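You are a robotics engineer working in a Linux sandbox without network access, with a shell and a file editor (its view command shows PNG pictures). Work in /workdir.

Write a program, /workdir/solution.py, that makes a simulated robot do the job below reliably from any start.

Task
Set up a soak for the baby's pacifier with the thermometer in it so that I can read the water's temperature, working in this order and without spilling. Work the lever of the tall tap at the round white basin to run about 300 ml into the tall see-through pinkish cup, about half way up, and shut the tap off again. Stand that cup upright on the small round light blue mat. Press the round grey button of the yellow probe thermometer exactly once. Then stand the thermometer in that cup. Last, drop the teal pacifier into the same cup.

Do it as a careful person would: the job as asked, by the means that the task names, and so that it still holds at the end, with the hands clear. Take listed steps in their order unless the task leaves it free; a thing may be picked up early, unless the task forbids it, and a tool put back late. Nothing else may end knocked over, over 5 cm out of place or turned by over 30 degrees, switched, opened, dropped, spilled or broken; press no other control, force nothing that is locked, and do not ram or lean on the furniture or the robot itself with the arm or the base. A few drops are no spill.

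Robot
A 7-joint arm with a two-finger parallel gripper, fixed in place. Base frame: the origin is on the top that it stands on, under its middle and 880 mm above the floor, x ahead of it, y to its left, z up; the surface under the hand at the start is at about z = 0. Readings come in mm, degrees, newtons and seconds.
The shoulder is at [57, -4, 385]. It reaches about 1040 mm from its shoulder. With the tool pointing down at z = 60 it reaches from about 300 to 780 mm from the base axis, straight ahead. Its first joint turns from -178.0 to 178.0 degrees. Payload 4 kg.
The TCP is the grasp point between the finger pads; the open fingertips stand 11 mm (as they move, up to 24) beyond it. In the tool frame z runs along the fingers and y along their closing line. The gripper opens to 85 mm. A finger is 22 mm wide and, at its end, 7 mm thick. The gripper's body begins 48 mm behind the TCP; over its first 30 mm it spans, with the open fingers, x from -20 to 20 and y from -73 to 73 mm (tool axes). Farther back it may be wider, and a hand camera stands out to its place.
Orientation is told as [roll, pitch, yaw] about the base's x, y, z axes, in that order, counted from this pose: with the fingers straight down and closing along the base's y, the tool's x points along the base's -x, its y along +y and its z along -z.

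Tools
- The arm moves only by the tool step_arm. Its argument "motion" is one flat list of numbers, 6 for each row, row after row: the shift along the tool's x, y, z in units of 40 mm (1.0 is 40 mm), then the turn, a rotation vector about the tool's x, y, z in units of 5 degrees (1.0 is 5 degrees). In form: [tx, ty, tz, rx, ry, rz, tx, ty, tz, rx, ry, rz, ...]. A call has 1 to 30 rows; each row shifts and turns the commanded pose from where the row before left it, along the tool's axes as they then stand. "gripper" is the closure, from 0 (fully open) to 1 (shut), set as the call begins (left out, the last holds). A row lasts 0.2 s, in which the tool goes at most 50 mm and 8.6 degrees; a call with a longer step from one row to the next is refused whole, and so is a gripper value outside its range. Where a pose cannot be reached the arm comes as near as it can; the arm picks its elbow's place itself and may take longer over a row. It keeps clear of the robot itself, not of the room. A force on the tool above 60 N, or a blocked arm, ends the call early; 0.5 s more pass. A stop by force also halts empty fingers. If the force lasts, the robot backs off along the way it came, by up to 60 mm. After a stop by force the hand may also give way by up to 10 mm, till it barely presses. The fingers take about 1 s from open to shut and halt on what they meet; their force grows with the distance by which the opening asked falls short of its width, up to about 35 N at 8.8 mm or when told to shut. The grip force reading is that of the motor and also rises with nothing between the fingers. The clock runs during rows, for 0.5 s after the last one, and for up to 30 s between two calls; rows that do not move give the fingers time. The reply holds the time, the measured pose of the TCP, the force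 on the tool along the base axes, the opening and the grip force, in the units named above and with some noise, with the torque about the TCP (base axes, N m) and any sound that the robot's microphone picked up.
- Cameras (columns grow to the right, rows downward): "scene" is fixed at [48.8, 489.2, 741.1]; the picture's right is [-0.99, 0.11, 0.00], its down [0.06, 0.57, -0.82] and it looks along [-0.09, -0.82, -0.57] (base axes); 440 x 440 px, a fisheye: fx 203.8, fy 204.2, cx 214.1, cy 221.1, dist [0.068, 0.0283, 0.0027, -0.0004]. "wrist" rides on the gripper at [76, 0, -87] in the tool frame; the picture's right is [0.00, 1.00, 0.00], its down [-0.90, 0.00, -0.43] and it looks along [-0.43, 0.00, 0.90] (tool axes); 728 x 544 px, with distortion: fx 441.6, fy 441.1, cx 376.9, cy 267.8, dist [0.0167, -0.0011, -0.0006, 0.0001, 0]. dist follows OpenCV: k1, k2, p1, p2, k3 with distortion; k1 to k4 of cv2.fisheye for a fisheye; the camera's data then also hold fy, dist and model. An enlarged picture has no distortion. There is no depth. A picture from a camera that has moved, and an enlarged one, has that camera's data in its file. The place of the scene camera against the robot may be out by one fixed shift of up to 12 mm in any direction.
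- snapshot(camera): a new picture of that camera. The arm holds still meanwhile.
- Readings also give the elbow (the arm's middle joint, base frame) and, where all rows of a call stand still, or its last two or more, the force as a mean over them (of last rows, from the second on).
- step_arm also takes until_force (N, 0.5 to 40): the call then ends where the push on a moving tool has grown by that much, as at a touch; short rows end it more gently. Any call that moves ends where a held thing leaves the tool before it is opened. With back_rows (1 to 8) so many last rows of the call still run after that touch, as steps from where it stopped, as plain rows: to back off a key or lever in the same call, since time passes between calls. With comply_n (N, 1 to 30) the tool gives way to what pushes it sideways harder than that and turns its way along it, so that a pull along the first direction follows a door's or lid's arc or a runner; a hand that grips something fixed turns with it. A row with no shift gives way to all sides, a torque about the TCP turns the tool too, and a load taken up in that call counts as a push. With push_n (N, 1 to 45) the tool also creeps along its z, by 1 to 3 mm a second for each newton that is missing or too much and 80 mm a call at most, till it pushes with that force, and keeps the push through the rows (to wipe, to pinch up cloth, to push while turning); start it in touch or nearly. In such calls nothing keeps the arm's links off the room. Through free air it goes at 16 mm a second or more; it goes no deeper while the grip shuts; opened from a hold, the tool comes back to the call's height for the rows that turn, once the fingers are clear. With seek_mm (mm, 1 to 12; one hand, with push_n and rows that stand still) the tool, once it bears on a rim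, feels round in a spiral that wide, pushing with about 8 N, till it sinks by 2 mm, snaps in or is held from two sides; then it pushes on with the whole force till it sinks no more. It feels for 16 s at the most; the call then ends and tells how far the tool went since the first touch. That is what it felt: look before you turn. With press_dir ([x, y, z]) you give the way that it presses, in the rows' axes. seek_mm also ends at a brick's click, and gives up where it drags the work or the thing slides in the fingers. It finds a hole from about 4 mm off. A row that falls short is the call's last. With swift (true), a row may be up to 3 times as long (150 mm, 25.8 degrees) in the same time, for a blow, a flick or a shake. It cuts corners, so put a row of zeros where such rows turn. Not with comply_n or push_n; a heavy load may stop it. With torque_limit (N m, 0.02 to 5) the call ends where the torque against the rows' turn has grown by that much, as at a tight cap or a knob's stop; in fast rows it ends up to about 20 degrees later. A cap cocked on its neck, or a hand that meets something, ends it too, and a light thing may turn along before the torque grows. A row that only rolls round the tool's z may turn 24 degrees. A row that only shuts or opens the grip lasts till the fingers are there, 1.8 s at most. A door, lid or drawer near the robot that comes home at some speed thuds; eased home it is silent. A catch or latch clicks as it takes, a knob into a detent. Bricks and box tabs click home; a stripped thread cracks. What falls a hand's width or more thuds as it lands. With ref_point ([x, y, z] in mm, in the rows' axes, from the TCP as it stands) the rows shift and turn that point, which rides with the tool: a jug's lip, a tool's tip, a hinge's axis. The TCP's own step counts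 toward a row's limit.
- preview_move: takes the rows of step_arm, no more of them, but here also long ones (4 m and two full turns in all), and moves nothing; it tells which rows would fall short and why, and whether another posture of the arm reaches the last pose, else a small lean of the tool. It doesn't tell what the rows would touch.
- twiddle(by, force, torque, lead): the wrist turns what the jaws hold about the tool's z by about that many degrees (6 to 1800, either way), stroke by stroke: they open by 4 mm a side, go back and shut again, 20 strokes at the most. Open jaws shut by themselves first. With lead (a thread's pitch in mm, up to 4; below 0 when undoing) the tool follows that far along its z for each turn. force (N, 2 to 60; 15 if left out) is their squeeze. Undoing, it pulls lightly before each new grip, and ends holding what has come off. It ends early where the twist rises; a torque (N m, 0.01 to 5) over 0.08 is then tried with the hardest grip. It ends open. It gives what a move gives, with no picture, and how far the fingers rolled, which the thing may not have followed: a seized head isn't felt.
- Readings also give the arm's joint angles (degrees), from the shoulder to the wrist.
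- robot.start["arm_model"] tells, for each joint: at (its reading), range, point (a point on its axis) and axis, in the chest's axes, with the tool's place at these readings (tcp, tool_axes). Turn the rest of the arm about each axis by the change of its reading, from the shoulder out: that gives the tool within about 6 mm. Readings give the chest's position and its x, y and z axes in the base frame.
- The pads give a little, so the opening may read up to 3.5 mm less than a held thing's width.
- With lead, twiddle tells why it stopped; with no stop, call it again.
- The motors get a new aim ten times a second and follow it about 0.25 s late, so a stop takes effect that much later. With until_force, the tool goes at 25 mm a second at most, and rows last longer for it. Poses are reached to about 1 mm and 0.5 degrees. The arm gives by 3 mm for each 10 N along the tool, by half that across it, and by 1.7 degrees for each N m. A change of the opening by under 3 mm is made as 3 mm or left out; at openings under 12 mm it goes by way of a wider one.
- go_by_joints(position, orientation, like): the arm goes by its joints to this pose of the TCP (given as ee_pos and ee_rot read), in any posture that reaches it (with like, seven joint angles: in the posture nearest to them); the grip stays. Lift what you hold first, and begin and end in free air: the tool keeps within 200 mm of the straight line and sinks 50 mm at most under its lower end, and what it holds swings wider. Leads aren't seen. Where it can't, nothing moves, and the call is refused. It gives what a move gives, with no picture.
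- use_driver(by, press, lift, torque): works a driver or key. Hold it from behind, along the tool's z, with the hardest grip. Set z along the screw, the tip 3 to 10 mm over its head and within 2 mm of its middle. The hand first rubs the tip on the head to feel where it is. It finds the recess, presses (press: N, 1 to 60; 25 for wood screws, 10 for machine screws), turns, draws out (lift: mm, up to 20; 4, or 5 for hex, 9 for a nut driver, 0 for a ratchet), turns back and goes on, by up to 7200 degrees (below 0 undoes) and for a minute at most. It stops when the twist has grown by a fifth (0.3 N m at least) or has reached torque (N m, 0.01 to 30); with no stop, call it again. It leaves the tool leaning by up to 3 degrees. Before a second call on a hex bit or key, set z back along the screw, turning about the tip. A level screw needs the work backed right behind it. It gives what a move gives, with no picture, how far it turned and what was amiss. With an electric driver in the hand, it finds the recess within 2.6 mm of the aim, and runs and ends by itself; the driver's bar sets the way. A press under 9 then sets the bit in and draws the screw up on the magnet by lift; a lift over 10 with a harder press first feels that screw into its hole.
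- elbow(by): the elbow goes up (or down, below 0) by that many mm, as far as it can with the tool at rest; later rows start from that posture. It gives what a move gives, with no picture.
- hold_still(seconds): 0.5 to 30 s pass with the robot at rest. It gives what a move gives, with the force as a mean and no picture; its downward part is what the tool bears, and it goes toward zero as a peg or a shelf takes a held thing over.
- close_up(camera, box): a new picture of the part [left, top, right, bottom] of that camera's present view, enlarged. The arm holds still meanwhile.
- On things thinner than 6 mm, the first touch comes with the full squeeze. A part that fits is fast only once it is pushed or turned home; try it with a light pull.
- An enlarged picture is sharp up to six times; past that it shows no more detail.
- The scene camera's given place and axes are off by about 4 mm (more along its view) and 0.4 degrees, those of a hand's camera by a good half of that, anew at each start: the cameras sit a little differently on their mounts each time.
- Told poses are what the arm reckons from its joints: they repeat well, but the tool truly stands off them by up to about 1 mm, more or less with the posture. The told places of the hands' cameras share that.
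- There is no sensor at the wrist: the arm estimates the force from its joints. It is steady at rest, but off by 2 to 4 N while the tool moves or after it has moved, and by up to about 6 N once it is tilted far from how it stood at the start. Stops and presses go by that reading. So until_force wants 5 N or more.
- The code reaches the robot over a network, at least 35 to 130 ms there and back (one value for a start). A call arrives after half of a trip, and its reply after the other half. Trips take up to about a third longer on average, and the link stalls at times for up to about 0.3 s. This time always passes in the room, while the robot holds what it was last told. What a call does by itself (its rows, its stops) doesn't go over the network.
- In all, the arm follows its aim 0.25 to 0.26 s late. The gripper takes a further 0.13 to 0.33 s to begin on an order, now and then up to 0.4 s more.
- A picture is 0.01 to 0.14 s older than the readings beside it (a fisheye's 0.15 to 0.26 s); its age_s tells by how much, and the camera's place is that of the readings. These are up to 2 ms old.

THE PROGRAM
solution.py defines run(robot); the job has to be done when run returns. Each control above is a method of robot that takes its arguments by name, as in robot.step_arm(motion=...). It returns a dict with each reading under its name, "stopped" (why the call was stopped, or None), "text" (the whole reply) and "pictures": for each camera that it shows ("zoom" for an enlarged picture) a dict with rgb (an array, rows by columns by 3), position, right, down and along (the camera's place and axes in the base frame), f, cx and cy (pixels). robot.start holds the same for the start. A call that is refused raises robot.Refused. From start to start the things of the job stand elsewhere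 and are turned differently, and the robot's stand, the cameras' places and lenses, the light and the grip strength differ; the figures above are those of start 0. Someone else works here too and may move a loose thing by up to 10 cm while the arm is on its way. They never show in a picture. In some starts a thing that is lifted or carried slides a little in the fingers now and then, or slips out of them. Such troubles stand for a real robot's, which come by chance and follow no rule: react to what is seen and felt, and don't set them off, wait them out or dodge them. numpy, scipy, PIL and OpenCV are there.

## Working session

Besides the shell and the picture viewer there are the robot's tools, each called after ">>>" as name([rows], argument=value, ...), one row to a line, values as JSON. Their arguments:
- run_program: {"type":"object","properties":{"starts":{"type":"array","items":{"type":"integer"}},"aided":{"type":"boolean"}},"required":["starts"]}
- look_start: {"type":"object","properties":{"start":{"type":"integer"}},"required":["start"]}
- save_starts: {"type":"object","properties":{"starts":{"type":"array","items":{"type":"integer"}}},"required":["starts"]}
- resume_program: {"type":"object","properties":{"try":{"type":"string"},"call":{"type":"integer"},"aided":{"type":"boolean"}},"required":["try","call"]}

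Start 0 reads:
time_s: 0.0
ee_pos: [457.0, 54.6, 464.0]
ee_rot: [0.1, 0.0, 0.0]
ft_force: [0.0, 0.0, 0.0]
ft_torque: [0.0, 0.0, 0.0]
width: 85.2
grasp_force: 0.1
joint angles: [-40.4, 34.6, -87.8, 80.7, 34.8, 96.4, 137.5]
elbow: [230.0, -159.9, 735.0]
chest position: [0.0, 0.2, 384.9]
chest axes: [[1.0, -0.0002, 0.0], [0.0002, 1.0, 0.0], [0.0, 0.0, 1.0]]
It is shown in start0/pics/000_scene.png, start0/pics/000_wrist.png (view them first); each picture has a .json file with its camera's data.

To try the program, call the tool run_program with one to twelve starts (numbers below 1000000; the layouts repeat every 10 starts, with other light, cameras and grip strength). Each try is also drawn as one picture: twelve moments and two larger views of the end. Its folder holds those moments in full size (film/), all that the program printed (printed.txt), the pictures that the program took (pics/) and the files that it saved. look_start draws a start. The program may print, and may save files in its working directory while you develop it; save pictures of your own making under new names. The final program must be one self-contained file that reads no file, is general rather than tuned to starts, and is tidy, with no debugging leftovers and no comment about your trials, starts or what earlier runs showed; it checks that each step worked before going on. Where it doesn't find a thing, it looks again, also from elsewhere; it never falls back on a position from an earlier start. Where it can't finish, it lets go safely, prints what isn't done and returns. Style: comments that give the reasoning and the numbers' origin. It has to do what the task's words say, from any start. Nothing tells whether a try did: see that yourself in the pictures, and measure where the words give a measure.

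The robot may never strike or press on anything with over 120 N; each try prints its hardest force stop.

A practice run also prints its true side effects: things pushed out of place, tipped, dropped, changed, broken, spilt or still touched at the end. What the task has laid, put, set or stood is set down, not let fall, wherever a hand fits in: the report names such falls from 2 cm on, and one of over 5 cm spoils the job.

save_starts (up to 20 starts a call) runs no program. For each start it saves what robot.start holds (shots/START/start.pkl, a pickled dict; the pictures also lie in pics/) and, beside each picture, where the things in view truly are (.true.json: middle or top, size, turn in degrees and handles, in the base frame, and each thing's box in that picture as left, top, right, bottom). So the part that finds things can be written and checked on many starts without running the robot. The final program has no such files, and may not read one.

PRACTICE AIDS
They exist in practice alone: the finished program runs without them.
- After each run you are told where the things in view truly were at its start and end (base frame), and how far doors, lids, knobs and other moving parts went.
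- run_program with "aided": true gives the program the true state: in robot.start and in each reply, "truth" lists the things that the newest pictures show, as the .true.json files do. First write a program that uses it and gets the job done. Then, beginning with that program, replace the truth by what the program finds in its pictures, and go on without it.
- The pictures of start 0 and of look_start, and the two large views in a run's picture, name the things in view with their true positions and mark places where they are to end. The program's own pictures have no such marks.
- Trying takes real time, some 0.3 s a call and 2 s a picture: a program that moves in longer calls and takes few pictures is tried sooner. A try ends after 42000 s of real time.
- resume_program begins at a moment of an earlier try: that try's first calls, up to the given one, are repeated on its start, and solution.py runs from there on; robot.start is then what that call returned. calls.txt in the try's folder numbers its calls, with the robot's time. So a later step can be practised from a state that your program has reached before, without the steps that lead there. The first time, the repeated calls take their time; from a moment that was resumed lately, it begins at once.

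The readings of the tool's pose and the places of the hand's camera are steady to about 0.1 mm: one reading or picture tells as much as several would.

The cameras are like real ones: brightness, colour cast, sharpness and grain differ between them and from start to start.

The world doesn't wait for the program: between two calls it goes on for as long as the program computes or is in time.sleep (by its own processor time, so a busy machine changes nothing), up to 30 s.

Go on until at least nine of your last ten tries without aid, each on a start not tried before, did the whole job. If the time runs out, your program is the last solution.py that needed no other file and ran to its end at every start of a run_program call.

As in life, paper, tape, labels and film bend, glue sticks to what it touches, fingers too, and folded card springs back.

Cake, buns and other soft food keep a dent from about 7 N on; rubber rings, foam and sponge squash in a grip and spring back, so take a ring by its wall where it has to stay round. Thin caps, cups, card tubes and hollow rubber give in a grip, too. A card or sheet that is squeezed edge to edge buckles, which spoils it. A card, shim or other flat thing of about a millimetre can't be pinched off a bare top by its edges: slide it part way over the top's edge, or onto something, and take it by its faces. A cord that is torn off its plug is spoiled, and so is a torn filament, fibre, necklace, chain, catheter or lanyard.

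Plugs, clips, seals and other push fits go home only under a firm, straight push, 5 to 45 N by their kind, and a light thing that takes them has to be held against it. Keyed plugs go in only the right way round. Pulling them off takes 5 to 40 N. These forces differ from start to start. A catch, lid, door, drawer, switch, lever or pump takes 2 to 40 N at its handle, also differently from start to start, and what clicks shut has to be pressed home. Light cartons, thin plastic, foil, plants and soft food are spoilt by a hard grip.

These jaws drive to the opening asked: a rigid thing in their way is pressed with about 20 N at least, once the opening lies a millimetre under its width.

```bash
cd /workdir; ls -laR . | head -50; cat start0/pics/*.json; nproc; python3 -V; pip list 2>/dev/null | head -80
```

```text
.:
total 16
drwxr-xr-x  4 agent agent 4096 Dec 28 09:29 .
drwxr-xr-x 22 root  root  4096 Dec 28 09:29 ..
drwxr-xr-x  2 agent agent 4096 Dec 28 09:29 pics
drwxr-xr-x  3 agent agent 4096 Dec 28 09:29 start0

./pics:
total 8
drwxr-xr-x 2 agent agent 4096 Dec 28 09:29 .
drwxr-xr-x 4 agent agent 4096 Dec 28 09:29 ..

./start0:
total 12
drwxr-xr-x 3 agent agent 4096 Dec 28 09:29 .
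drwxr-xr-x 4 agent agent 4096 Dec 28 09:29 ..
drwxr-xr-x 2 agent agent 4096 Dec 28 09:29 pics

./start0/pics:
total 828
drwxr-xr-x 2 agent agent   4096 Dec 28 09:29 .
drwxr-xr-x 3 agent agent   4096 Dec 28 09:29 ..
-rw-r--r-- 1 agent agent    269 Jan  1  1970 000_scene.json
-rw-r--r-- 1 agent agent 283636 Jan  1  1970 000_scene.png
-rw-r--r-- 1 agent agent    270 Jan  1  1970 000_wrist.json
-rw-r--r-- 1 agent agent 543412 Jan  1  1970 000_wrist.png
{"position": [48.8, 489.2, 741.1], "right": [-0.9937, 0.1118, 0.0], "down": [0.0639, 0.5679, -0.8206], "along": [-0.0917, -0.8155, -0.5715], "f": 203.8, "cx": 214.1, "cy": 221.1, "fy": 204.2, "dist": [0.068, 0.0283, 0.0027, -0.0004], "model": "fisheye", "age_s": 0.235}{"position": [380.2, 54.2, 552.0], "right": [0.0005, 1.0, 0.0011], "down": [0.9021, -0.0009, 0.4316], "along": [0.4316, 0.0007, -0.9021], "f": 441.6, "cx": 376.9, "cy": 267.8, "fy": 441.1, "dist": [0.0167, -0.0011, -0.0006, 0.0001, 0], "model": "radial", "age_s": 0.047}2
Python 3.13.15
```

View /workdir/start0/pics/000_scene.png

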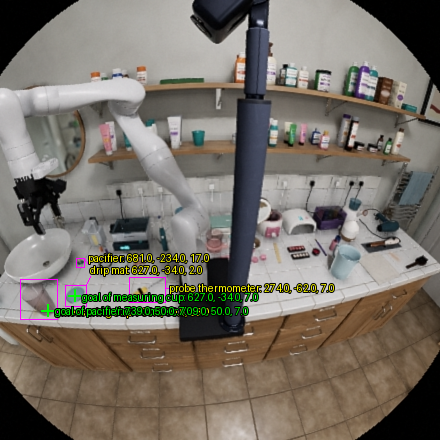

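View /workdir/start0/pics/000_wrist.png

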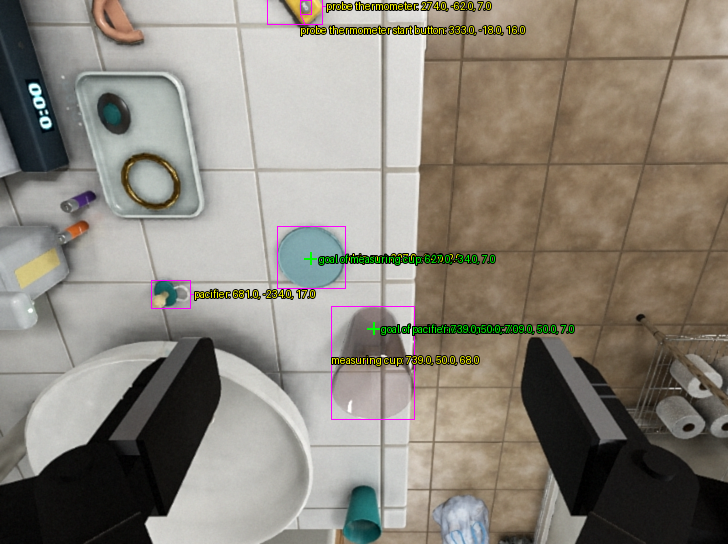

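>>> save_starts(starts=[0,1,2,3,4,5,6,7,8,9,10,11,12,13,14,15,16,17,18,19])

```text
shots/0: start.pkl, pics/000_scene.true.json, pics/000_wrist.true.json
shots/1: start.pkl, pics/000_scene.true.json, pics/000_wrist.true.json
shots/2: start.pkl, pics/000_scene.true.json, pics/000_wrist.true.json
shots/3: start.pkl, pics/000_scene.true.json, pics/000_wrist.true.json
shots/4: start.pkl, pics/000_scene.true.json, pics/000_wrist.true.json
shots/5: start.pkl, pics/000_scene.true.json, pics/000_wrist.true.json
shots/6: start.pkl, pics/000_scene.true.json, pics/000_wrist.true.json
shots/7: start.pkl, pics/000_scene.true.json, pics/000_wrist.true.json
shots/8: start.pkl, pics/000_scene.true.json, pics/000_wrist.true.json
shots/9: start.pkl, pics/000_scene.true.json, pics/000_wrist.true.json
shots/10: start.pkl, pics/000_scene.true.json, pics/000_wrist.true.json
shots/11: start.pkl, pics/000_scene.true.json, pics/000_wrist.true.json
shots/12: start.pkl, pics/000_scene.true.json, pics/000_wrist.true.json
shots/13: start.pkl, pics/000_scene.true.json, pics/000_wrist.true.json
shots/14: start.pkl, pics/000_scene.true.json, pics/000_wrist.true.json
shots/15: start.pkl, pics/000_scene.true.json, pics/000_wrist.true.json
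shots/16: start.pkl, pics/000_scene.true.json, pics/000_wrist.true.json
shots/17: start.pkl, pics/000_scene.true.json, pics/000_wrist.true.json
shots/18: start.pkl, pics/000_scene.true.json, pics/000_wrist.true.json
shots/19: start.pkl, pics/000_scene.true.json, pics/000_wrist.true.json
```

```bash
cd /workdir; ls -R shots/0; cat shots/0/pics/*.true.json; python3 -c "
import pickle
s=pickle.load(open('shots/0/start.pkl','rb'))
for k,v in s.items():
    if k=='pictures':
        for c,p in v.items(): print(c,{a:(b if a!='rgb' else b.shape) for a,b in p.items()})
    else: print(k,repr(v))
"; python3 -c "
import numpy,scipy,cv2,PIL;print(numpy.__version__,scipy.__version__,cv2.__version__,PIL.__version__)
import matplotlib"; free -g
```

```text
shots/0:
pics
start.pkl

shots/0/pics:
000_scene.json
000_scene.png
000_scene.true.json
000_wrist.json
000_wrist.png
000_wrist.true.json
{"time_s": 0.0, "things": [{"name": "measuring cup", "centre": [739.0, 50.0, 68.0], "size": [100.0, 95.0, 135.0], "yaw": -91.0, "tilt": 0, "foot_top_z": [0.0, 135.0], "box": [20, 279, 57, 319]}, {"name": "drip mat", "centre": [627.0, -34.0, 2.0], "size": [92.0, 92.0, 4.0], "yaw": -73.0, "tilt": 0, "foot_top_z": [0.0, 4.0], "box": [65, 285, 86, 306]}, {"name": "probe thermometer start button", "centre": [333.0, -18.0, 16.0], "handles": [[333.0, -18.0, 18.0]], "moves": "slides", "axis": [0.0, 0.0, -1.0], "now": -0.0, "shut_open": [0.0, 2.0]}, {"name": "probe thermometer", "centre": [274.0, -62.0, 7.0], "size": [170.0, 28.0, 14.0], "yaw": -143.0, "tilt": 0, "foot_top_z": [0.0, 14.0], "box": [129, 277, 165, 302]}, {"name": "pacifier", "centre": [681.0, -234.0, 17.0], "size": [42.0, 51.0, 36.0], "yaw": 180.0, "tilt": 0, "foot_top_z": [-1.0, 35.0], "box": [76, 258, 84, 267]}]}{"time_s": 0.0, "things":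 [{"name": "measuring cup", "centre": [739.0, 50.0, 68.0], "size": [100.0, 95.0, 135.0], "yaw": -91.0, "tilt": 0, "foot_top_z": [0.0, 135.0], "box": [331, 306, 414, 419]}, {"name": "drip mat", "centre": [627.0, -34.0, 2.0], "size": [92.0, 92.0, 4.0], "yaw": -73.0, "tilt": 0, "foot_top_z": [0.0, 4.0], "box": [277, 226, 345, 288]}, {"name": "probe thermometer start button", "centre": [333.0, -18.0, 16.0], "handles": [[333.0, -18.0, 18.0]], "moves": "slides", "axis": [0.0, 0.0, -1.0], "now": -0.0, "shut_open": [0.0, 2.0], "box": [300, 0, 311, 14]}, {"name": "probe thermometer", "centre": [274.0, -62.0, 7.0], "size": [170.0, 28.0, 14.0], "yaw": -143.0, "tilt": 0, "foot_top_z": [0.0, 14.0], "box": [267, -14, 322, 24]}, {"name": "pacifier", "centre": [681.0, -234.0, 17.0], "size": [42.0, 51.0, 36.0], "yaw": 180.0, "tilt": 0, "foot_top_z": [-1.0, 35.0], "box": [151, 280, 190, 308]}]}stopped None
text 'time_s: 0.0\nee_pos: [457.0, 54.6, 464.0]\nee_rot: [0.1, 0.0, 0.0]\nft_force: [0.0, 0.0, 0.0]\nft_torque: [0.0, 0.0, 0.0]\nwidth: 85.2\ngrasp_force: 0.1\njoint angles: [-40.4, 34.6, -87.8, 80.7, 34.8, 96.4, 137.5]\nelbow: [230.0, -159.9, 735.0]\nchest position: [0.0, 0.2, 384.9]\nchest axes: [[1.0, -0.0002, 0.0], [0.0002, 1.0, 0.0], [0.0, 0.0, 1.0]]'
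time_s 0.0
ee_pos [457.0, 54.6, 464.0]
ee_rot [0.1, 0.0, 0.0]
ft_force [0.0, 0.0, 0.0]
ft_torque [0.0, 0.0, 0.0]
width 85.2
grasp_force 0.1
joint angles [-40.4, 34.6, -87.8, 80.7, 34.8, 96.4, 137.5]
elbow [230.0, -159.9, 735.0]
chest position [0.0, 0.2, 384.9]
chest axes [[1.0, -0.0002, 0.0], [0.0002, 1.0, 0.0], [0.0, 0.0, 1.0]]
scene {'position': array([ 48.8, 489.2, 741.1]), 'right': array([-0.9937,  0.1118,  0.    ]), 'down': array([ 0.0639,  0.5679, -0.8206]), 'along': array([-0.0917, -0.8155, -0.5715]), 'f': 203.8, 'cx': 214.1, 'cy': 221.1, 'fy': 204.2, 'dist': array([ 0.068 ,  0.0283,  0.0027, -0.0004]), 'model': 'fisheye', 'age_s': 0.235, 'rgb': (440, 440, 3)}
wrist {'position': array([380.2,  54.2, 552. ]), 'right': array([5.0e-04, 1.0e+00, 1.1e-03]), 'down': array([ 9.021e-01, -9.000e-04,  4.316e-01]), 'along': array([ 4.316e-01,  7.000e-04, -9.021e-01]), 'f': 441.6, 'cx': 376.9, 'cy': 267.8, 'fy': 441.1, 'dist': array([ 0.0167, -0.0011, -0.0006,  0.0001,  0.    ]), 'model': 'radial', 'age_s': 0.047, 'rgb': (544, 728, 3)}
arm_model {'at': [-40.42, 34.58, -87.79, 80.67, 34.79, 96.35, 137.55], 'range': [[-175.0, 175.0], [-126.0, 126.0], [-175.0, 175.0], [2.0, 145.0], [-175.0, 175.0], [-117.0, 117.0], [-175.0, 175.0]], 'point': [[60.0, 0.0, -128.3], [56.5, -4.1, 0.0], [143.3, -86.4, 173.3], [230.4, -160.2, 350.1], [379.3, -16.8, 377.0], [456.9, 54.4, 388.9], [456.9, 54.7, 221.4]], 'axis': [[0.0, 0.0, 1.0], [0.6483, 0.7614, 0.0], [-0.4321, 0.3679, -0.8234], [-0.6014, 0.5628, 0.5671], [-0.7332, -0.6707, -0.1119], [-0.675, 0.7378, 0.0001], [-0.0009, -0.0009, 1.0]], 'slides': [False, False, False, False, False, False, False], 'tcp': [457.0, 54.8, 79.4], 'tool_axes': [[-1.0, 0.0, -0.0009], [0.0, 1.0, 0.0009], [0.0009, 0.0009, -1.0]]}
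2.3.5 1.16.1 4.12.0 12.3.0
               total        used        free      shared  buff/cache   available
Mem:               3           0           3           0           0           3
Swap:              0           0           0Traceback (most recent call last):
  File "<string>", line 3, in <module>
    import matplotlib
ModuleNotFoundError: No module named 'matplotlib'
```

```bash
cd /workdir; cat > t1.py <<'E'
import pickle,json,numpy as np,cv2
for i in range(20):
    s=pickle.load(open(f'shots/{i}/start.pkl','rb'))
    print(i,s['ee_pos'],s['ee_rot'],s['joint angles'],s['pictures']['scene']['position'],s['pictures']['scene']['along'],s['chest position'])
    th={}
    for c in('scene','wrist'):
        for t in json.load(open(f'shots/{i}/pics/000_{c}.true.json'))['things']: th[t['name']]=t
    for n,t in th.items(): print('    ',n,{k:v for k,v in t.items() if k not in('name','box')})
ims=[pickle.load(open(f'shots/{i}/start.pkl','rb'))['pictures'] for i in range(20)]
for k in range(2):
    g=np.vstack([np.hstack([ims[k*10+r*5+c]['scene']['rgb'] for c in range(5)]) for r in range(2)])
    cv2.imwrite(f'm_scene{k}.png',g[...,::-1])
    g=np.vstack([np.hstack([ims[min(19,k*10+r*3+c)]['wrist']['rgb'] for c in range(3)]) for r in range(4)])
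    cv2.imwrite(f'm_wrist{k}.png',g[...,::-1])
E
python3 t1.py
```

```text
0 [457.0, 54.6, 464.0] [0.1, 0.0, 0.0] [-40.4, 34.6, -87.8, 80.7, 34.8, 96.4, 137.5] [ 48.8 489.2 741.1] [-0.0917 -0.8155 -0.5715] [0.0, 0.2, 384.9]
     measuring cup {'centre': [739.0, 50.0, 68.0], 'size': [100.0, 95.0, 135.0], 'yaw': -91.0, 'tilt': 0, 'foot_top_z': [0.0, 135.0]}
     drip mat {'centre': [627.0, -34.0, 2.0], 'size': [92.0, 92.0, 4.0], 'yaw': -73.0, 'tilt': 0, 'foot_top_z': [0.0, 4.0]}
     probe thermometer start button {'centre': [333.0, -18.0, 16.0], 'handles': [[333.0, -18.0, 18.0]], 'moves': 'slides', 'axis': [0.0, 0.0, -1.0], 'now': -0.0, 'shut_open': [0.0, 2.0]}
     probe thermometer {'centre': [274.0, -62.0, 7.0], 'size': [170.0, 28.0, 14.0], 'yaw': -143.0, 'tilt': 0, 'foot_top_z': [0.0, 14.0]}
     pacifier {'centre': [681.0, -234.0, 17.0], 'size': [42.0, 51.0, 36.0], 'yaw': 180.0, 'tilt': 0, 'foot_top_z': [-1.0, 35.0]}
1 [498.0, -2.4, 439.8] [-0.1, -0.1, 0.0] [132.6, -43.3, 86.3, 81.1, 43.9, 99.0, 140.9] [ 61.1 498.3 581.6] [ 0.8369 -0.1277 -0.5322] [-0.0, -0.1, 384.9]
     measuring cup {'centre': [641.0, 59.0, 68.0], 'size': [100.0, 95.0, 135.0], 'yaw': 63.0, 'tilt': 0, 'foot_top_z': [0.0, 135.0]}
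     drip mat {'centre': [533.0, -153.0, 2.0], 'size': [92.0, 92.0, 4.0], 'yaw': -123.0, 'tilt': 0, 'foot_top_z': [0.0, 4.0]}
     probe thermometer start button {'centre': [425.0, 86.0, 16.0], 'handles': [[425.0, 86.0, 18.0]], 'moves': 'slides', 'axis': [0.0, 0.0, -1.0], 'now': -0.0, 'shut_open': [0.0, 2.0]}
     probe thermometer {'centre': [441.0, 15.0, 7.0], 'size': [170.0, 28.0, 14.0], 'yaw': -77.0, 'tilt': 0, 'foot_top_z': [0.0, 14.0]}
     pacifier {'centre': [555.0, -60.0, 17.0], 'size': [42.0, 51.0, 36.0], 'yaw': 70.0, 'tilt': 0, 'foot_top_z': [-1.0, 35.0]}
2 [222.0, -402.8, 435.1] [0.0, 0.0, 0.0] [-65.6, 16.9, 3.7, 81.0, -1.1, 82.2, -110.7] [  60.2 -644.7  742.1] [ 0.7708  0.4037 -0.4929] [-0.2, 0.1, 384.9]
     measuring cup {'centre': [548.0, -447.0, 68.0], 'size': [100.0, 95.0, 135.0], 'yaw': -134.0, 'tilt': 0, 'foot_top_z': [0.0, 135.0]}
     drip mat {'centre': [325.0, -572.0, 2.0], 'size': [92.0, 92.0, 4.0], 'yaw': 3.0, 'tilt': 0, 'foot_top_z': [0.0, 4.0]}
     probe thermometer start button {'centre': [222.0, -217.0, 16.0], 'handles': [[222.0, -217.0, 18.0]], 'moves': 'slides', 'axis': [0.0, 0.0, -1.0], 'now': -0.0, 'shut_open': [0.0, 2.0]}
     probe thermometer {'centre': [273.0, -269.0, 7.0], 'size': [170.0, 28.0, 14.0], 'yaw': -46.0, 'tilt': 0, 'foot_top_z': [0.0, 14.0]}
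     pacifier {'centre': [401.0, -471.0, 17.0], 'size': [42.0, 51.0, 36.0], 'yaw': -112.0, 'tilt': 0, 'foot_top_z': [-1.0, 35.0]}
     worn toothbrush head {'centre': [-72.0, -369.0, 186.0], 'size': [14.0, 19.0, 70.0], 'yaw': 135.0, 'tilt': 0, 'foot_top_z': [151.0, 221.0]}
     battery cover {'centre': [140.0, -730.0, 162.0], 'handles': [[147.0, -723.0, 175.0]], 'moves': 'turns', 'axis': [0.71, -0.71, 0.0], 'pivot': [127.0, -743.0, 147.0], 'now': -0.0, 'shut_open': [0.0, 120.0]}
     ultrasonic cleaner lid {'centre': [-10.0, -576.0, 106.0], 'handles': [[43.0, -523.0, 106.0]], 'moves': 'turns', 'axis': [0.71, -0.71, 0.0], 'pivot': [-58.0, -624.0, 102.0], 'now': -0.0, 'shut_open': [0.0, 105.0]}
     silver brooch {'centre': [134.0, -488.0, 11.0], 'size': [47.0, 36.0, 14.0], 'yaw': 135.0, 'tilt': 0, 'foot_top_z': [4.0, 18.0]}
     jewelry dish {'centre': [180.0, -498.0, 7.0], 'size': [170.0, 120.0, 14.0], 'yaw': 135.0, 'tilt': 0, 'foot_top_z': [0.0, 14.0]}
     gold bangle {'centre': [209.0, -527.0, 9.0], 'size': [73.0, 73.0, 9.0], 'yaw': 135.0, 'tilt': 0, 'foot_top_z': [4.0, 13.0]}
     ultrasonic cleaner start button {'centre': [6.0, -475.0, 53.0], 'handles': [[6.0, -475.0, 55.0]], 'moves': 'slides', 'axis': [0.0, 0.0, -1.0], 'now': -0.0, 'shut_open': [0.0, 3.0]}
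3 [150.8, 344.6, 475.6] [0.0, 0.1, 0.0] [74.7, 5.8, -0.3, 87.6, 0.0, 86.7, 105.0] [229.8 493.9 742.1] [ 0.7396 -0.4575 -0.4936] [-0.1, 0.2, 384.7]
     measuring cup {'centre': [445.0, 513.0, 68.0], 'size': [100.0, 95.0, 135.0], 'yaw': 59.0, 'tilt': 0, 'foot_top_z': [0.0, 135.0]}
     drip mat {'centre': [524.0, 367.0, 2.0], 'size': [92.0, 92.0, 4.0], 'yaw': 84.0, 'tilt': 0, 'foot_top_z': [0.0, 4.0]}
     probe thermometer start button {'centre': [330.0, 250.0, 16.0], 'handles': [[330.0, 250.0, 18.0]], 'moves': 'slides', 'axis': [0.0, 0.0, -1.0], 'now': -0.0, 'shut_open': [0.0, 2.0]}
     probe thermometer {'centre': [262.0, 224.0, 7.0], 'size': [170.0, 28.0, 14.0], 'yaw': -158.0, 'tilt': 0, 'foot_top_z': [0.0, 14.0]}
4 [444.9, -115.0, 478.5] [0.0, 0.0, 0.0] [-1.4, 12.0, 20.0, 80.1, -4.1, 88.6, -158.9] [ 52.9 638.1 583.5] [ 0.2198 -0.898  -0.3812] [-0.0, -0.1, 384.7]
     measuring cup {'centre': [814.0, 48.0, 68.0], 'size': [100.0, 95.0, 135.0], 'yaw': -161.0, 'tilt': 0, 'foot_top_z': [0.0, 135.0]}
     drip mat {'centre': [516.0, 42.0, 2.0], 'size': [92.0, 92.0, 4.0], 'yaw': 167.0, 'tilt': 0, 'foot_top_z': [0.0, 4.0]}
     probe thermometer start button {'centre': [373.0, 13.0, 16.0], 'handles': [[373.0, 13.0, 18.0]], 'moves': 'slides', 'axis': [0.0, 0.0, -1.0], 'now': -0.0, 'shut_open': [0.0, 2.0]}
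     probe thermometer {'centre': [377.0, -60.0, 7.0], 'size': [170.0, 28.0, 14.0], 'yaw': -87.0, 'tilt': 0, 'foot_top_z': [0.0, 14.0]}
     pacifier {'centre': [754.0, -435.0, 17.0], 'size': [42.0, 51.0, 36.0], 'yaw': -55.0, 'tilt': 0, 'foot_top_z': [-1.0, 35.0]}
     toothpaste tube {'centre': [358.0, -549.0, 558.0], 'size': [51.0, 35.0, 144.0], 'yaw': 174.0, 'tilt': 0, 'foot_top_z': [487.0, 630.0]}
5 [189.6, 418.7, 401.6] [0.0, 0.0, 0.0] [68.1, 18.6, -6.3, 84.9, 2.1, 76.6, 105.4] [395.5 492.5 738.7] [-0.3437 -0.5686 -0.7474] [-0.1, -0.0, 384.8]
     measuring cup {'centre': [354.0, 432.0, 68.0], 'size': [100.0, 95.0, 135.0], 'yaw': 168.0, 'tilt': 0, 'foot_top_z': [0.0, 135.0]}
     drip mat {'centre': [600.0, 307.0, 2.0], 'size': [92.0, 92.0, 4.0], 'yaw': 151.0, 'tilt': 0, 'foot_top_z': [0.0, 4.0]}
     probe thermometer start button {'centre': [284.0, 195.0, 16.0], 'handles': [[284.0, 195.0, 18.0]], 'moves': 'slides', 'axis': [0.0, 0.0, -1.0], 'now': -0.0, 'shut_open': [0.0, 2.0]}
     probe thermometer {'centre': [224.0, 154.0, 7.0], 'size': [170.0, 28.0, 14.0], 'yaw': -146.0, 'tilt': 0, 'foot_top_z': [0.0, 14.0]}
     pacifier {'centre': [449.0, 289.0, 17.0], 'size': [42.0, 51.0, 36.0], 'yaw': -72.0, 'tilt': 0, 'foot_top_z': [-1.0, 35.0]}
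6 [481.1, 2.4, 397.9] [0.0, 0.0, -0.1] [-45.0, 48.2, -95.6, 87.3, 48.3, 95.9, 133.3] [ 57.2 489.4 591.9] [ 0.5457 -0.8002  0.2488] [0.1, 0.1, 384.8]
     measuring cup {'centre': [682.0, 56.0, 68.0], 'size': [100.0, 95.0, 135.0], 'yaw': 118.0, 'tilt': 0, 'foot_top_z': [0.0, 135.0]}
     drip mat {'centre': [498.0, -72.0, 2.0], 'size': [92.0, 92.0, 4.0], 'yaw': -133.0, 'tilt': 0, 'foot_top_z': [0.0, 4.0]}
     probe thermometer start button {'centre': [335.0, 106.0, 16.0], 'handles': [[335.0, 106.0, 18.0]], 'moves': 'slides', 'axis': [0.0, 0.0, -1.0], 'now': -0.0, 'shut_open': [0.0, 2.0]}
     probe thermometer {'centre': [370.0, 42.0, 7.0], 'size': [170.0, 28.0, 14.0], 'yaw': -62.0, 'tilt': 0, 'foot_top_z': [0.0, 14.0]}
     pacifier {'centre': [617.0, -94.0, 17.0], 'size': [42.0, 51.0, 36.0], 'yaw': -12.0, 'tilt': 0, 'foot_top_z': [-1.0, 35.0]}
7 [245.1, 389.0, 440.3] [0.0, 0.0, 0.0] [62.1, 16.5, -3.2, 80.6, 0.9, 82.9, 114.8] [ 50.4 640.  740. ] [ 0.0312 -0.7562 -0.6536] [-0.2, 0.1, 384.8]
     measuring cup {'centre': [468.0, 552.0, 68.0], 'size': [100.0, 95.0, 135.0], 'yaw': 60.0, 'tilt': 0, 'foot_top_z': [0.0, 135.0]}
     drip mat {'centre': [604.0, 341.0, 2.0], 'size': [92.0, 92.0, 4.0], 'yaw': -65.0, 'tilt': 0, 'foot_top_z': [0.0, 4.0]}
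     probe thermometer start button {'centre': [386.0, 228.0, 16.0], 'handles': [[386.0, 228.0, 18.0]], 'moves': 'slides', 'axis': [0.0, 0.0, -1.0], 'now': -0.0, 'shut_open': [0.0, 2.0]}
     probe thermometer {'centre': [325.0, 189.0, 7.0], 'size': [170.0, 28.0, 14.0], 'yaw': -148.0, 'tilt': 0, 'foot_top_z': [0.0, 14.0]}
     pacifier {'centre': [770.0, 241.0, 17.0], 'size': [42.0, 51.0, 36.0], 'yaw': 19.0, 'tilt': 0, 'foot_top_z': [-1.0, 35.0]}
8 [375.8, 15.6, 482.4] [0.0, 0.0, 0.0] [-113.5, -33.6, -67.4, 90.8, -31.5, 101.6, -137.0] [215.2 490.7 740.5] [-0.3593 -0.7016 -0.6154] [0.0, -0.1, 384.9]
     measuring cup {'centre': [531.0, 66.0, 68.0], 'size': [100.0, 95.0, 135.0], 'yaw': -88.0, 'tilt': 0, 'foot_top_z': [0.0, 135.0]}
     drip mat {'centre': [705.0, -4.0, 2.0], 'size': [92.0, 92.0, 4.0], 'yaw': 99.0, 'tilt': 0, 'foot_top_z': [0.0, 4.0]}
     probe thermometer start button {'centre': [294.0, -36.0, 16.0], 'handles': [[294.0, -36.0, 18.0]], 'moves': 'slides', 'axis': [0.0, 0.0, -1.0], 'now': -0.0, 'shut_open': [0.0, 2.0]}
     probe thermometer {'centre': [361.0, -66.0, 7.0], 'size': [170.0, 28.0, 14.0], 'yaw': -25.0, 'tilt': 0, 'foot_top_z': [0.0, 14.0]}
     pacifier {'centre': [557.0, -193.0, 17.0], 'size': [42.0, 51.0, 36.0], 'yaw': 139.0, 'tilt': 0, 'foot_top_z': [-1.0, 35.0]}
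9 [428.8, -164.9, 443.0] [0.1, 0.0, -0.1] [11.5, 15.3, 47.8, 86.3, -11.5, 83.6, -143.4] [411.7 646.1 743.8] [ 0.8846 -0.2942 -0.3619] [0.1, 0.0, 384.8]
     measuring cup {'centre': [702.0, 64.0, 68.0], 'size': [100.0, 95.0, 135.0], 'yaw': 26.0, 'tilt': 0, 'foot_top_z': [0.0, 135.0]}
     drip mat {'centre': [665.0, -208.0, 2.0], 'size': [92.0, 92.0, 4.0], 'yaw': -107.0, 'tilt': 0, 'foot_top_z': [0.0, 4.0]}
     probe thermometer start button {'centre': [347.0, 57.0, 16.0], 'handles': [[347.0, 57.0, 18.0]], 'moves': 'slides', 'axis': [0.0, 0.0, -1.0], 'now': -0.0, 'shut_open': [0.0, 2.0]}
     probe thermometer {'centre': [329.0, -14.0, 7.0], 'size': [170.0, 28.0, 14.0], 'yaw': -104.0, 'tilt': 0, 'foot_top_z': [0.0, 14.0]}
     pacifier {'centre': [703.0, -453.0, 17.0], 'size': [42.0, 51.0, 36.0], 'yaw': -27.0, 'tilt': 0, 'foot_top_z': [-1.0, 35.0]}
     ultrasonic cleaner lid {'centre': [400.0, -414.0, 106.0], 'handles': [[400.0, -340.0, 106.0]], 'moves': 'turns', 'axis': [1.0, 0.0, 0.0], 'pivot': [400.0, -483.0, 102.0], 'now': -0.0, 'shut_open': [0.0, 105.0]}
     battery cover {'centre': [615.0, -418.0, 162.0], 'handles': [[615.0, -408.0, 175.0]], 'moves': 'turns', 'axis': [1.0, 0.0, 0.0], 'pivot': [615.0, -436.0, 147.0], 'now': -0.0, 'shut_open': [0.0, 120.0]}
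     ultrasonic cleaner start button {'centre': [340.0, -332.0, 53.0], 'handles': [[340.0, -332.0, 55.0]], 'moves': 'slides', 'axis': [0.0, 0.0, -1.0], 'now': -0.0, 'shut_open': [0.0, 3.0]}
     silver brooch {'centre': [440.0, -250.0, 11.0], 'size': [47.0, 36.0, 14.0], 'yaw': 180.0, 'tilt': 0, 'foot_top_z': [4.0, 18.0]}
     jewelry dish {'centre': [480.0, -225.0, 7.0], 'size': [170.0, 120.0, 14.0], 'yaw': 180.0, 'tilt': 0, 'foot_top_z': [0.0, 14.0]}
     gold bangle {'centre': [520.0, -225.0, 9.0], 'size': [73.0, 73.0, 9.0], 'yaw': 180.0, 'tilt': 0, 'foot_top_z': [4.0, 13.0]}
10 [439.8, -171.4, 489.2] [-0.1, 0.0, 0.1] [10.5, 17.0, 50.0, 76.2, -12.9, 92.5, -142.3] [220.  487.5 584.5] [ 0.0012 -0.9505 -0.3109] [-0.1, 0.1, 384.8]
     measuring cup {'centre': [739.0, 50.0, 68.0], 'size': [100.0, 95.0, 135.0], 'yaw': -91.0, 'tilt': 0, 'foot_top_z': [0.0, 135.0]}
     drip mat {'centre': [627.0, -34.0, 2.0], 'size': [92.0, 92.0, 4.0], 'yaw': -73.0, 'tilt': 0, 'foot_top_z': [0.0, 4.0]}
     probe thermometer start button {'centre': [333.0, -18.0, 16.0], 'handles': [[333.0, -18.0, 18.0]], 'moves': 'slides', 'axis': [0.0, 0.0, -1.0], 'now': -0.0, 'shut_open': [0.0, 2.0]}
     probe thermometer {'centre': [274.0, -62.0, 7.0], 'size': [170.0, 28.0, 14.0], 'yaw': -143.0, 'tilt': 0, 'foot_top_z': [0.0, 14.0]}
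     pacifier {'centre': [681.0, -234.0, 17.0], 'size': [42.0, 51.0, 36.0], 'yaw': 180.0, 'tilt': 0, 'foot_top_z': [-1.0, 35.0]}
     toothpaste tube {'centre': [456.0, -589.0, 558.0], 'size': [51.0, 35.0, 144.0], 'yaw': 169.0, 'tilt': 0, 'foot_top_z': [487.0, 630.0]}
     lens solution bottle {'centre': [237.0, -514.0, 546.0], 'size': [48.0, 48.0, 132.0], 'yaw': -162.0, 'tilt': 0, 'foot_top_z': [480.0, 612.0]}
     battery cover {'centre': [615.0, -418.0, 162.0], 'handles': [[615.0, -408.0, 175.0]], 'moves': 'turns', 'axis': [1.0, 0.0, 0.0], 'pivot': [615.0, -436.0, 147.0], 'now': -0.0, 'shut_open': [0.0, 120.0]}
11 [449.0, 97.9, 445.1] [-0.1, 0.0, -0.1] [-30.7, 24.6, -68.1, 83.8, 22.8, 86.8, 143.1] [390.4 644.4 741.5] [-0.7262 -0.4274 -0.5384] [-0.1, -0.1, 384.7]
     measuring cup {'centre': [641.0, 59.0, 68.0], 'size': [100.0, 95.0, 135.0], 'yaw': 63.0, 'tilt': 0, 'foot_top_z': [0.0, 135.0]}
     drip mat {'centre': [533.0, -153.0, 2.0], 'size': [92.0, 92.0, 4.0], 'yaw': -123.0, 'tilt': 0, 'foot_top_z': [0.0, 4.0]}
     probe thermometer start button {'centre': [425.0, 86.0, 16.0], 'handles': [[425.0, 86.0, 18.0]], 'moves': 'slides', 'axis': [0.0, 0.0, -1.0], 'now': -0.0, 'shut_open': [0.0, 2.0]}
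     probe thermometer {'centre': [441.0, 15.0, 7.0], 'size': [170.0, 28.0, 14.0], 'yaw': -77.0, 'tilt': 0, 'foot_top_z': [0.0, 14.0]}
     pacifier {'centre': [555.0, -60.0, 17.0], 'size': [42.0, 51.0, 36.0], 'yaw': 70.0, 'tilt': 0, 'foot_top_z': [-1.0, 35.0]}
12 [162.0, -339.8, 479.5] [0.0, 0.0, 0.0] [-69.8, 5.4, 4.3, 87.2, -0.4, 87.3, -106.0] [ 220.2 -504.7  736.3] [ 0.0173 -0.3605 -0.9326] [-0.0, 0.2, 384.9]
     measuring cup {'centre': [548.0, -447.0, 68.0], 'size': [100.0, 95.0, 135.0], 'yaw': -134.0, 'tilt': 0, 'foot_top_z': [0.0, 135.0]}
     drip mat {'centre': [325.0, -572.0, 2.0], 'size': [92.0, 92.0, 4.0], 'yaw': 3.0, 'tilt': 0, 'foot_top_z': [0.0, 4.0]}
     probe thermometer start button {'centre': [222.0, -217.0, 16.0], 'handles': [[222.0, -217.0, 18.0]], 'moves': 'slides', 'axis': [0.0, 0.0, -1.0], 'now': -0.0, 'shut_open': [0.0, 2.0]}
     probe thermometer {'centre': [273.0, -269.0, 7.0], 'size': [170.0, 28.0, 14.0], 'yaw': -46.0, 'tilt': 0, 'foot_top_z': [0.0, 14.0]}
     pacifier {'centre': [401.0, -471.0, 17.0], 'size': [42.0, 51.0, 36.0], 'yaw': -112.0, 'tilt': 0, 'foot_top_z': [-1.0, 35.0]}
     worn toothbrush head {'centre': [-72.0, -369.0, 186.0], 'size': [14.0, 19.0, 70.0], 'yaw': 135.0, 'tilt': 0, 'foot_top_z': [151.0, 221.0]}
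     toothpaste tube lid {'centre': [-134.0, -641.0, 483.0], 'handles': [[-120.0, -629.0, 483.0]], 'moves': 'turns', 'axis': [-0.63, 0.78, 0.0], 'pivot': [-148.0, -652.0, 486.0], 'now': -0.0, 'shut_open': [0.0, 150.0]}
     toothpaste tube {'centre': [-135.0, -641.0, 558.0], 'size': [51.0, 35.0, 144.0], 'yaw': 129.0, 'tilt': 0, 'foot_top_z': [487.0, 630.0]}
     lens solution bottle {'centre': [-196.0, -531.0, 546.0], 'size': [48.0, 48.0, 132.0], 'yaw': 153.0, 'tilt': 0, 'foot_top_z': [480.0, 612.0]}
13 [128.2, 441.8, 422.3] [0.0, 0.0, 0.0] [78.8, 19.1, -3.2, 80.3, 1.0, 80.7, 98.0] [406.9 649.9 737.3] [ 0.516  -0.0101 -0.8565] [0.0, 0.0, 384.8]
     measuring cup {'centre': [445.0, 513.0, 68.0], 'size': [100.0, 95.0, 135.0], 'yaw': 59.0, 'tilt': 0, 'foot_top_z': [0.0, 135.0]}
     drip mat {'centre': [524.0, 367.0, 2.0], 'size': [92.0, 92.0, 4.0], 'yaw': 84.0, 'tilt': 0, 'foot_top_z': [0.0, 4.0]}
     probe thermometer start button {'centre': [330.0, 250.0, 16.0], 'handles': [[330.0, 250.0, 18.0]], 'moves': 'slides', 'axis': [0.0, 0.0, -1.0], 'now': -0.0, 'shut_open': [0.0, 2.0]}
     probe thermometer {'centre': [262.0, 224.0, 7.0], 'size': [170.0, 28.0, 14.0], 'yaw': -159.0, 'tilt': 0, 'foot_top_z': [0.0, 14.0]}
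     pacifier {'centre': [758.0, 71.0, 17.0], 'size': [42.0, 51.0, 36.0], 'yaw': -97.0, 'tilt': 0, 'foot_top_z': [-1.0, 35.0]}
14 [337.2, -312.5, 448.4] [0.0, 0.0, -0.1] [-45.4, 14.4, 4.4, 81.9, -1.1, 83.8, -130.3] [ 58.4 647.5 578.7] [ 0.637  -0.1856 -0.7482] [0.1, -0.1, 384.8]
     measuring cup {'centre': [814.0, 48.0, 68.0], 'size': [100.0, 95.0, 135.0], 'yaw': -161.0, 'tilt': 0, 'foot_top_z': [0.0, 135.0]}
     drip mat {'centre': [516.0, 42.0, 2.0], 'size': [92.0, 92.0, 4.0], 'yaw': 167.0, 'tilt': 0, 'foot_top_z': [0.0, 4.0]}
     probe thermometer start button {'centre': [373.0, 13.0, 16.0], 'handles': [[373.0, 13.0, 18.0]], 'moves': 'slides', 'axis': [0.0, 0.0, -1.0], 'now': -0.0, 'shut_open': [0.0, 2.0]}
     probe thermometer {'centre': [377.0, -60.0, 7.0], 'size': [170.0, 28.0, 14.0], 'yaw': -87.0, 'tilt': 0, 'foot_top_z': [0.0, 14.0]}
     pacifier {'centre': [754.0, -435.0, 17.0], 'size': [42.0, 51.0, 36.0], 'yaw': -55.0, 'tilt': 0, 'foot_top_z': [-1.0, 35.0]}
     toothpaste tube lid {'centre': [457.0, -513.0, 483.0], 'handles': [[454.0, -495.0, 483.0]], 'moves': 'turns', 'axis': [-0.99, -0.16, 0.0], 'pivot': [460.0, -531.0, 486.0], 'now': -0.0, 'shut_open': [0.0, 150.0]}
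     toothpaste tube {'centre': [456.0, -589.0, 558.0], 'size': [51.0, 35.0, 144.0], 'yaw': 169.0, 'tilt': 0, 'foot_top_z': [487.0, 630.0]}
     worn toothbrush head {'centre': [210.0, -313.0, 186.0], 'size': [14.0, 19.0, 70.0], 'yaw': 180.0, 'tilt': 0, 'foot_top_z': [151.0, 221.0]}
     ultrasonic cleaner lid {'centre': [400.0, -414.0, 106.0], 'handles': [[400.0, -340.0, 106.0]], 'moves': 'turns', 'axis': [1.0, 0.0, 0.0], 'pivot': [400.0, -483.0, 102.0], 'now': -0.0, 'shut_open': [0.0, 105.0]}
     electric toothbrush start button {'centre': [210.0, -299.0, 100.0], 'handles': [[210.0, -297.0, 100.0]], 'moves': 'slides', 'axis': [0.0, -1.0, 0.0], 'now': -0.0, 'shut_open': [0.0, 2.0]}
     ultrasonic cleaner plug {'centre': [360.0, -626.0, 210.0], 'size': [30.0, 36.0, 43.0], 'yaw': 180.0, 'tilt': 90, 'foot_top_z': [192.0, 228.0]}
     ultrasonic cleaner start button {'centre': [340.0, -332.0, 53.0], 'handles': [[340.0, -332.0, 55.0]], 'moves': 'slides', 'axis': [0.0, 0.0, -1.0], 'now': -0.0, 'shut_open': [0.0, 3.0]}
     toothbrush charger plug {'centre': [240.0, -626.0, 210.0], 'size': [30.0, 36.0, 43.0], 'yaw': 180.0, 'tilt': 90, 'foot_top_z': [192.0, 228.0]}
     electric toothbrush {'centre': [210.0, -315.0, 83.0], 'size': [31.0, 31.0, 166.0], 'yaw': 180.0, 'tilt': 0, 'foot_top_z': [0.0, 166.0]}
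     battery cover {'centre': [615.0, -418.0, 162.0], 'handles': [[615.0, -408.0, 175.0]], 'moves': 'turns', 'axis': [1.0, 0.0, 0.0], 'pivot': [615.0, -436.0, 147.0], 'now': -0.0, 'shut_open': [0.0, 120.0]}
15 [398.2, 229.6, 421.8] [0.0, 0.0, 0.0] [12.9, 16.1, -28.3, 86.7, 7.7, 79.1, 138.3] [ 58.4 649.9 738.4] [ 0.6316 -0.006  -0.7753] [-0.3, 0.0, 384.9]
     measuring cup {'centre': [354.0, 432.0, 68.0], 'size': [100.0, 95.0, 135.0], 'yaw': 168.0, 'tilt': 0, 'foot_top_z': [0.0, 135.0]}
     drip mat {'centre': [600.0, 307.0, 2.0], 'size': [92.0, 92.0, 4.0], 'yaw': 151.0, 'tilt': 0, 'foot_top_z': [0.0, 4.0]}
     probe thermometer start button {'centre': [284.0, 195.0, 16.0], 'handles': [[284.0, 195.0, 18.0]], 'moves': 'slides', 'axis': [0.0, 0.0, -1.0], 'now': -0.0, 'shut_open': [0.0, 2.0]}
     probe thermometer {'centre': [224.0, 154.0, 7.0], 'size': [170.0, 28.0, 14.0], 'yaw': -146.0, 'tilt': 0, 'foot_top_z': [0.0, 14.0]}
     pacifier {'centre': [449.0, 288.0, 17.0], 'size': [42.0, 51.0, 36.0], 'yaw': -72.0, 'tilt': 0, 'foot_top_z': [-1.0, 35.0]}
     worn toothbrush head {'centre': [369.0, -72.0, 186.0], 'size': [14.0, 19.0, 70.0], 'yaw': -135.0, 'tilt': 0, 'foot_top_z': [151.0, 221.0]}
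     toothpaste tube {'centre': [687.0, -40.0, 558.0], 'size': [51.0, 35.0, 144.0], 'yaw': -126.0, 'tilt': 0, 'foot_top_z': [487.0, 630.0]}
     battery cover {'centre': [730.0, 140.0, 162.0], 'handles': [[723.0, 146.0, 175.0]], 'moves': 'turns', 'axis': [0.71, 0.71, 0.0], 'pivot': [743.0, 127.0, 147.0], 'now': -0.0, 'shut_open': [0.0, 120.0]}
     jewelry dish {'centre': [499.0, 180.0, 7.0], 'size': [170.0, 120.0, 14.0], 'yaw': -135.0, 'tilt': 0, 'foot_top_z': [0.0, 14.0]}
     gold bangle {'centre': [527.0, 209.0, 9.0], 'size': [73.0, 73.0, 9.0], 'yaw': -135.0, 'tilt': 0, 'foot_top_z': [4.0, 13.0]}
     silver brooch {'centre': [488.0, 134.0, 11.0], 'size': [47.0, 36.0, 14.0], 'yaw': -135.0, 'tilt': 0, 'foot_top_z': [4.0, 18.0]}
     ultrasonic cleaner lid {'centre': [576.0, -10.0, 106.0], 'handles': [[523.0, 43.0, 106.0]], 'moves': 'turns', 'axis': [0.71, 0.71, 0.0], 'pivot': [624.0, -58.0, 102.0], 'now': -0.0, 'shut_open': [0.0, 105.0]}
     electric toothbrush start button {'centre': [360.0, -63.0, 100.0], 'handles': [[359.0, -62.0, 100.0]], 'moves': 'slides', 'axis': [0.71, -0.71, 0.0], 'now': -0.0, 'shut_open': [0.0, 2.0]}
     ultrasonic cleaner start button {'centre': [475.0, 6.0, 53.0], 'handles': [[475.0, 6.0, 55.0]], 'moves': 'slides', 'axis': [0.0, 0.0, -1.0], 'now': -0.0, 'shut_open': [0.0, 3.0]}
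     dental retainer {'centre': [403.0, 81.0, 5.0], 'size': [60.0, 42.0, 10.0], 'yaw': -115.0, 'tilt': 0, 'foot_top_z': [0.0, 10.0]}
16 [454.7, 115.8, 492.2] [0.0, 0.0, 0.0] [-22.3, 22.2, -60.0, 74.0, 19.2, 94.2, 145.7] [228.5 491.5 583. ] [ 0.6396 -0.6421 -0.4227] [0.2, 0.1, 384.6]
     measuring cup {'centre': [682.0, 56.0, 68.0], 'size': [100.0, 95.0, 135.0], 'yaw': 118.0, 'tilt': 0, 'foot_top_z': [0.0, 135.0]}
     drip mat {'centre': [498.0, -72.0, 2.0], 'size': [92.0, 92.0, 4.0], 'yaw': -133.0, 'tilt': 0, 'foot_top_z': [0.0, 4.0]}
     probe thermometer start button {'centre': [335.0, 106.0, 16.0], 'handles': [[335.0, 106.0, 18.0]], 'moves': 'slides', 'axis': [0.0, 0.0, -1.0], 'now': -0.0, 'shut_open': [0.0, 2.0]}
     probe thermometer {'centre': [370.0, 42.0, 7.0], 'size': [170.0, 28.0, 14.0], 'yaw': -62.0, 'tilt': 0, 'foot_top_z': [0.0, 14.0]}
     pacifier {'centre': [617.0, -94.0, 17.0], 'size': [42.0, 51.0, 36.0], 'yaw': -12.0, 'tilt': 0, 'foot_top_z': [-1.0, 35.0]}
17 [407.4, -97.0, 407.2] [-0.1, 0.0, 0.1] [35.2, 11.4, 61.9, 99.2, -10.4, 75.5, -151.1] [ 58.4 499.4 578.4] [ 0.6333 -0.0459 -0.7725] [-0.2, -0.2, 384.8]
     measuring cup {'centre': [468.0, 552.0, 68.0], 'size': [100.0, 95.0, 135.0], 'yaw': 61.0, 'tilt': 0, 'foot_top_z': [0.0, 135.0]}
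     drip mat {'centre': [604.0, 341.0, 2.0], 'size': [92.0, 92.0, 4.0], 'yaw': -65.0, 'tilt': 0, 'foot_top_z': [0.0, 4.0]}
     probe thermometer start button {'centre': [386.0, 228.0, 16.0], 'handles': [[386.0, 228.0, 18.0]], 'moves': 'slides', 'axis': [0.0, 0.0, -1.0], 'now': -0.0, 'shut_open': [0.0, 2.0]}
     probe thermometer {'centre': [324.0, 189.0, 7.0], 'size': [170.0, 28.0, 14.0], 'yaw': -148.0, 'tilt': 0, 'foot_top_z': [0.0, 14.0]}
     pacifier {'centre': [770.0, 241.0, 17.0], 'size': [42.0, 51.0, 36.0], 'yaw': 19.0, 'tilt': 0, 'foot_top_z': [-1.0, 35.0]}
     face wash tube lid {'centre': [445.0, -280.0, 483.0], 'handles': [[433.0, -261.0, 483.0]], 'moves': 'turns', 'axis': [-0.84, -0.55, 0.0], 'pivot': [457.0, -298.0, 486.0], 'now': -0.0, 'shut_open': [0.0, 150.0]}
     lens solution bottle {'centre': [587.0, -250.0, 546.0], 'size': [48.0, 48.0, 132.0], 'yaw': -147.0, 'tilt': 0, 'foot_top_z': [480.0, 612.0]}
     worn toothbrush head {'centre': [369.0, -72.0, 186.0], 'size': [14.0, 19.0, 70.0], 'yaw': -135.0, 'tilt': 0, 'foot_top_z': [151.0, 221.0]}
     face wash tube {'centre': [445.0, -281.0, 558.0], 'size': [63.0, 43.0, 144.0], 'yaw': -147.0, 'tilt': 0, 'foot_top_z': [487.0, 630.0]}
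     toothpaste tube lid {'centre': [686.0, -39.0, 483.0], 'handles': [[671.0, -29.0, 483.0]], 'moves': 'turns', 'axis': [-0.59, -0.81, 0.0], 'pivot': [700.0, -50.0, 486.0], 'now': -0.0, 'shut_open': [0.0, 150.0]}
     lens solution bottle lid {'centre': [587.0, -250.0, 616.0], 'handles': [[577.0, -236.0, 617.0]], 'moves': 'turns', 'axis': [0.84, 0.55, 0.0], 'pivot': [595.0, -263.0, 613.0], 'now': -0.0, 'shut_open': [0.0, 150.0]}
     toothpaste tube {'centre': [641.0, -135.0, 558.0], 'size': [51.0, 35.0, 144.0], 'yaw': -141.0, 'tilt': 0, 'foot_top_z': [487.0, 630.0]}
     electric toothbrush start button {'centre': [360.0, -63.0, 100.0], 'handles': [[359.0, -62.0, 100.0]], 'moves': 'slides', 'axis': [0.71, -0.71, 0.0], 'now': -0.0, 'shut_open': [0.0, 2.0]}
18 [527.8, 130.2, 417.7] [0.1, 0.0, 0.0] [-12.8, 32.6, -51.5, 71.8, 24.9, 86.8, 144.6] [ 61.1 501.3 741.5] [ 0.8359  0.0958 -0.5404] [-0.0, -0.0, 384.6]
     measuring cup {'centre': [531.0, 66.0, 68.0], 'size': [100.0, 95.0, 135.0], 'yaw': -88.0, 'tilt': 0, 'foot_top_z': [0.0, 135.0]}
     drip mat {'centre': [705.0, -4.0, 2.0], 'size': [92.0, 92.0, 4.0], 'yaw': 99.0, 'tilt': 0, 'foot_top_z': [0.0, 4.0]}
     probe thermometer {'centre': [361.0, -66.0, 7.0], 'size': [170.0, 28.0, 14.0], 'yaw': -25.0, 'tilt': 0, 'foot_top_z': [0.0, 14.0]}
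     pacifier {'centre': [557.0, -193.0, 17.0], 'size': [42.0, 51.0, 36.0], 'yaw': 139.0, 'tilt': 0, 'foot_top_z': [-1.0, 35.0]}
19 [532.1, -110.8, 385.7] [0.1, -0.1, -0.2] [10.2, 27.6, 38.4, 78.9, -17.2, 79.2, -152.0] [230.5 497.5 741. ] [ 0.7961 -0.1917 -0.574 ] [-0.0, 0.0, 384.9]
     measuring cup {'centre': [702.0, 64.0, 68.0], 'size': [100.0, 95.0, 135.0], 'yaw': 26.0, 'tilt': 0, 'foot_top_z': [0.0, 135.0]}
     drip mat {'centre': [665.0, -208.0, 2.0], 'size': [92.0, 92.0, 4.0], 'yaw': -107.0, 'tilt': 0, 'foot_top_z': [0.0, 4.0]}
     probe thermometer {'centre': [329.0, -14.0, 7.0], 'size': [170.0, 28.0, 14.0], 'yaw': -104.0, 'tilt': 0, 'foot_top_z': [0.0, 14.0]}
     pacifier {'centre': [703.0, -453.0, 17.0], 'size': [42.0, 51.0, 36.0], 'yaw': -27.0, 'tilt': 0, 'foot_top_z': [-1.0, 35.0]}
     battery cover {'centre': [615.0, -418.0, 162.0], 'handles': [[615.0, -408.0, 175.0]], 'moves': 'turns', 'axis': [1.0, 0.0, 0.0], 'pivot': [615.0, -436.0, 147.0], 'now': -0.0, 'shut_open': [0.0, 120.0]}
     gold bangle {'centre': [520.0, -225.0, 9.0], 'size': [73.0, 73.0, 9.0], 'yaw': 180.0, 'tilt': 0, 'foot_top_z': [4.0, 13.0]}
     jewelry dish {'centre': [480.0, -225.0, 7.0], 'size': [170.0, 120.0, 14.0], 'yaw': 180.0, 'tilt': 0, 'foot_top_z': [0.0, 14.0]}
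     silver brooch {'centre': [440.0, -250.0, 11.0], 'size': [47.0, 36.0, 14.0], 'yaw': 180.0, 'tilt': 0, 'foot_top_z': [4.0, 18.0]}
     battery {'centre': [540.0, -310.0, 25.0], 'size': [14.0, 14.0, 49.0], 'yaw': 180.0, 'tilt': 0, 'foot_top_z': [0.0, 49.0]}
     toothpaste tube lid {'centre': [457.0, -513.0, 483.0], 'handles': [[454.0, -495.0, 483.0]], 'moves': 'turns', 'axis': [-0.99, -0.16, 0.0], 'pivot': [460.0, -531.0, 486.0], 'now': -0.0, 'shut_open': [0.0, 150.0]}
     automatic soap dispenser {'centre': [615.0, -369.0, 85.0], 'size': [75.0, 138.0, 170.0], 'yaw': 180.0, 'tilt': 0, 'foot_top_z': [0.0, 170.0]}
     rechargeable battery {'centre': [580.0, -330.0, 25.0], 'size': [14.0, 14.0, 49.0], 'yaw': 180.0, 'tilt': 0, 'foot_top_z': [0.0, 49.0]}
     worn toothbrush head {'centre': [210.0, -313.0, 186.0], 'size': [14.0, 19.0, 70.0], 'yaw': 180.0, 'tilt': 0, 'foot_top_z': [151.0, 221.0]}
     ultrasonic cleaner lid {'centre': [400.0, -414.0, 106.0], 'handles': [[400.0, -340.0, 106.0]], 'moves': 'turns', 'axis': [1.0, 0.0, 0.0], 'pivot': [400.0, -483.0, 102.0], 'now': -0.0, 'shut_open': [0.0, 105.0]}
     toothpaste tube {'centre': [457.0, -514.0, 558.0], 'size': [51.0, 35.0, 144.0], 'yaw': -171.0, 'tilt': 0, 'foot_top_z': [487.0, 630.0]}
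     dental retainer {'centre': [343.0, -228.0, 5.0], 'size': [60.0, 42.0, 10.0], 'yaw': -160.0, 'tilt': 0, 'foot_top_z': [0.0, 10.0]}
```

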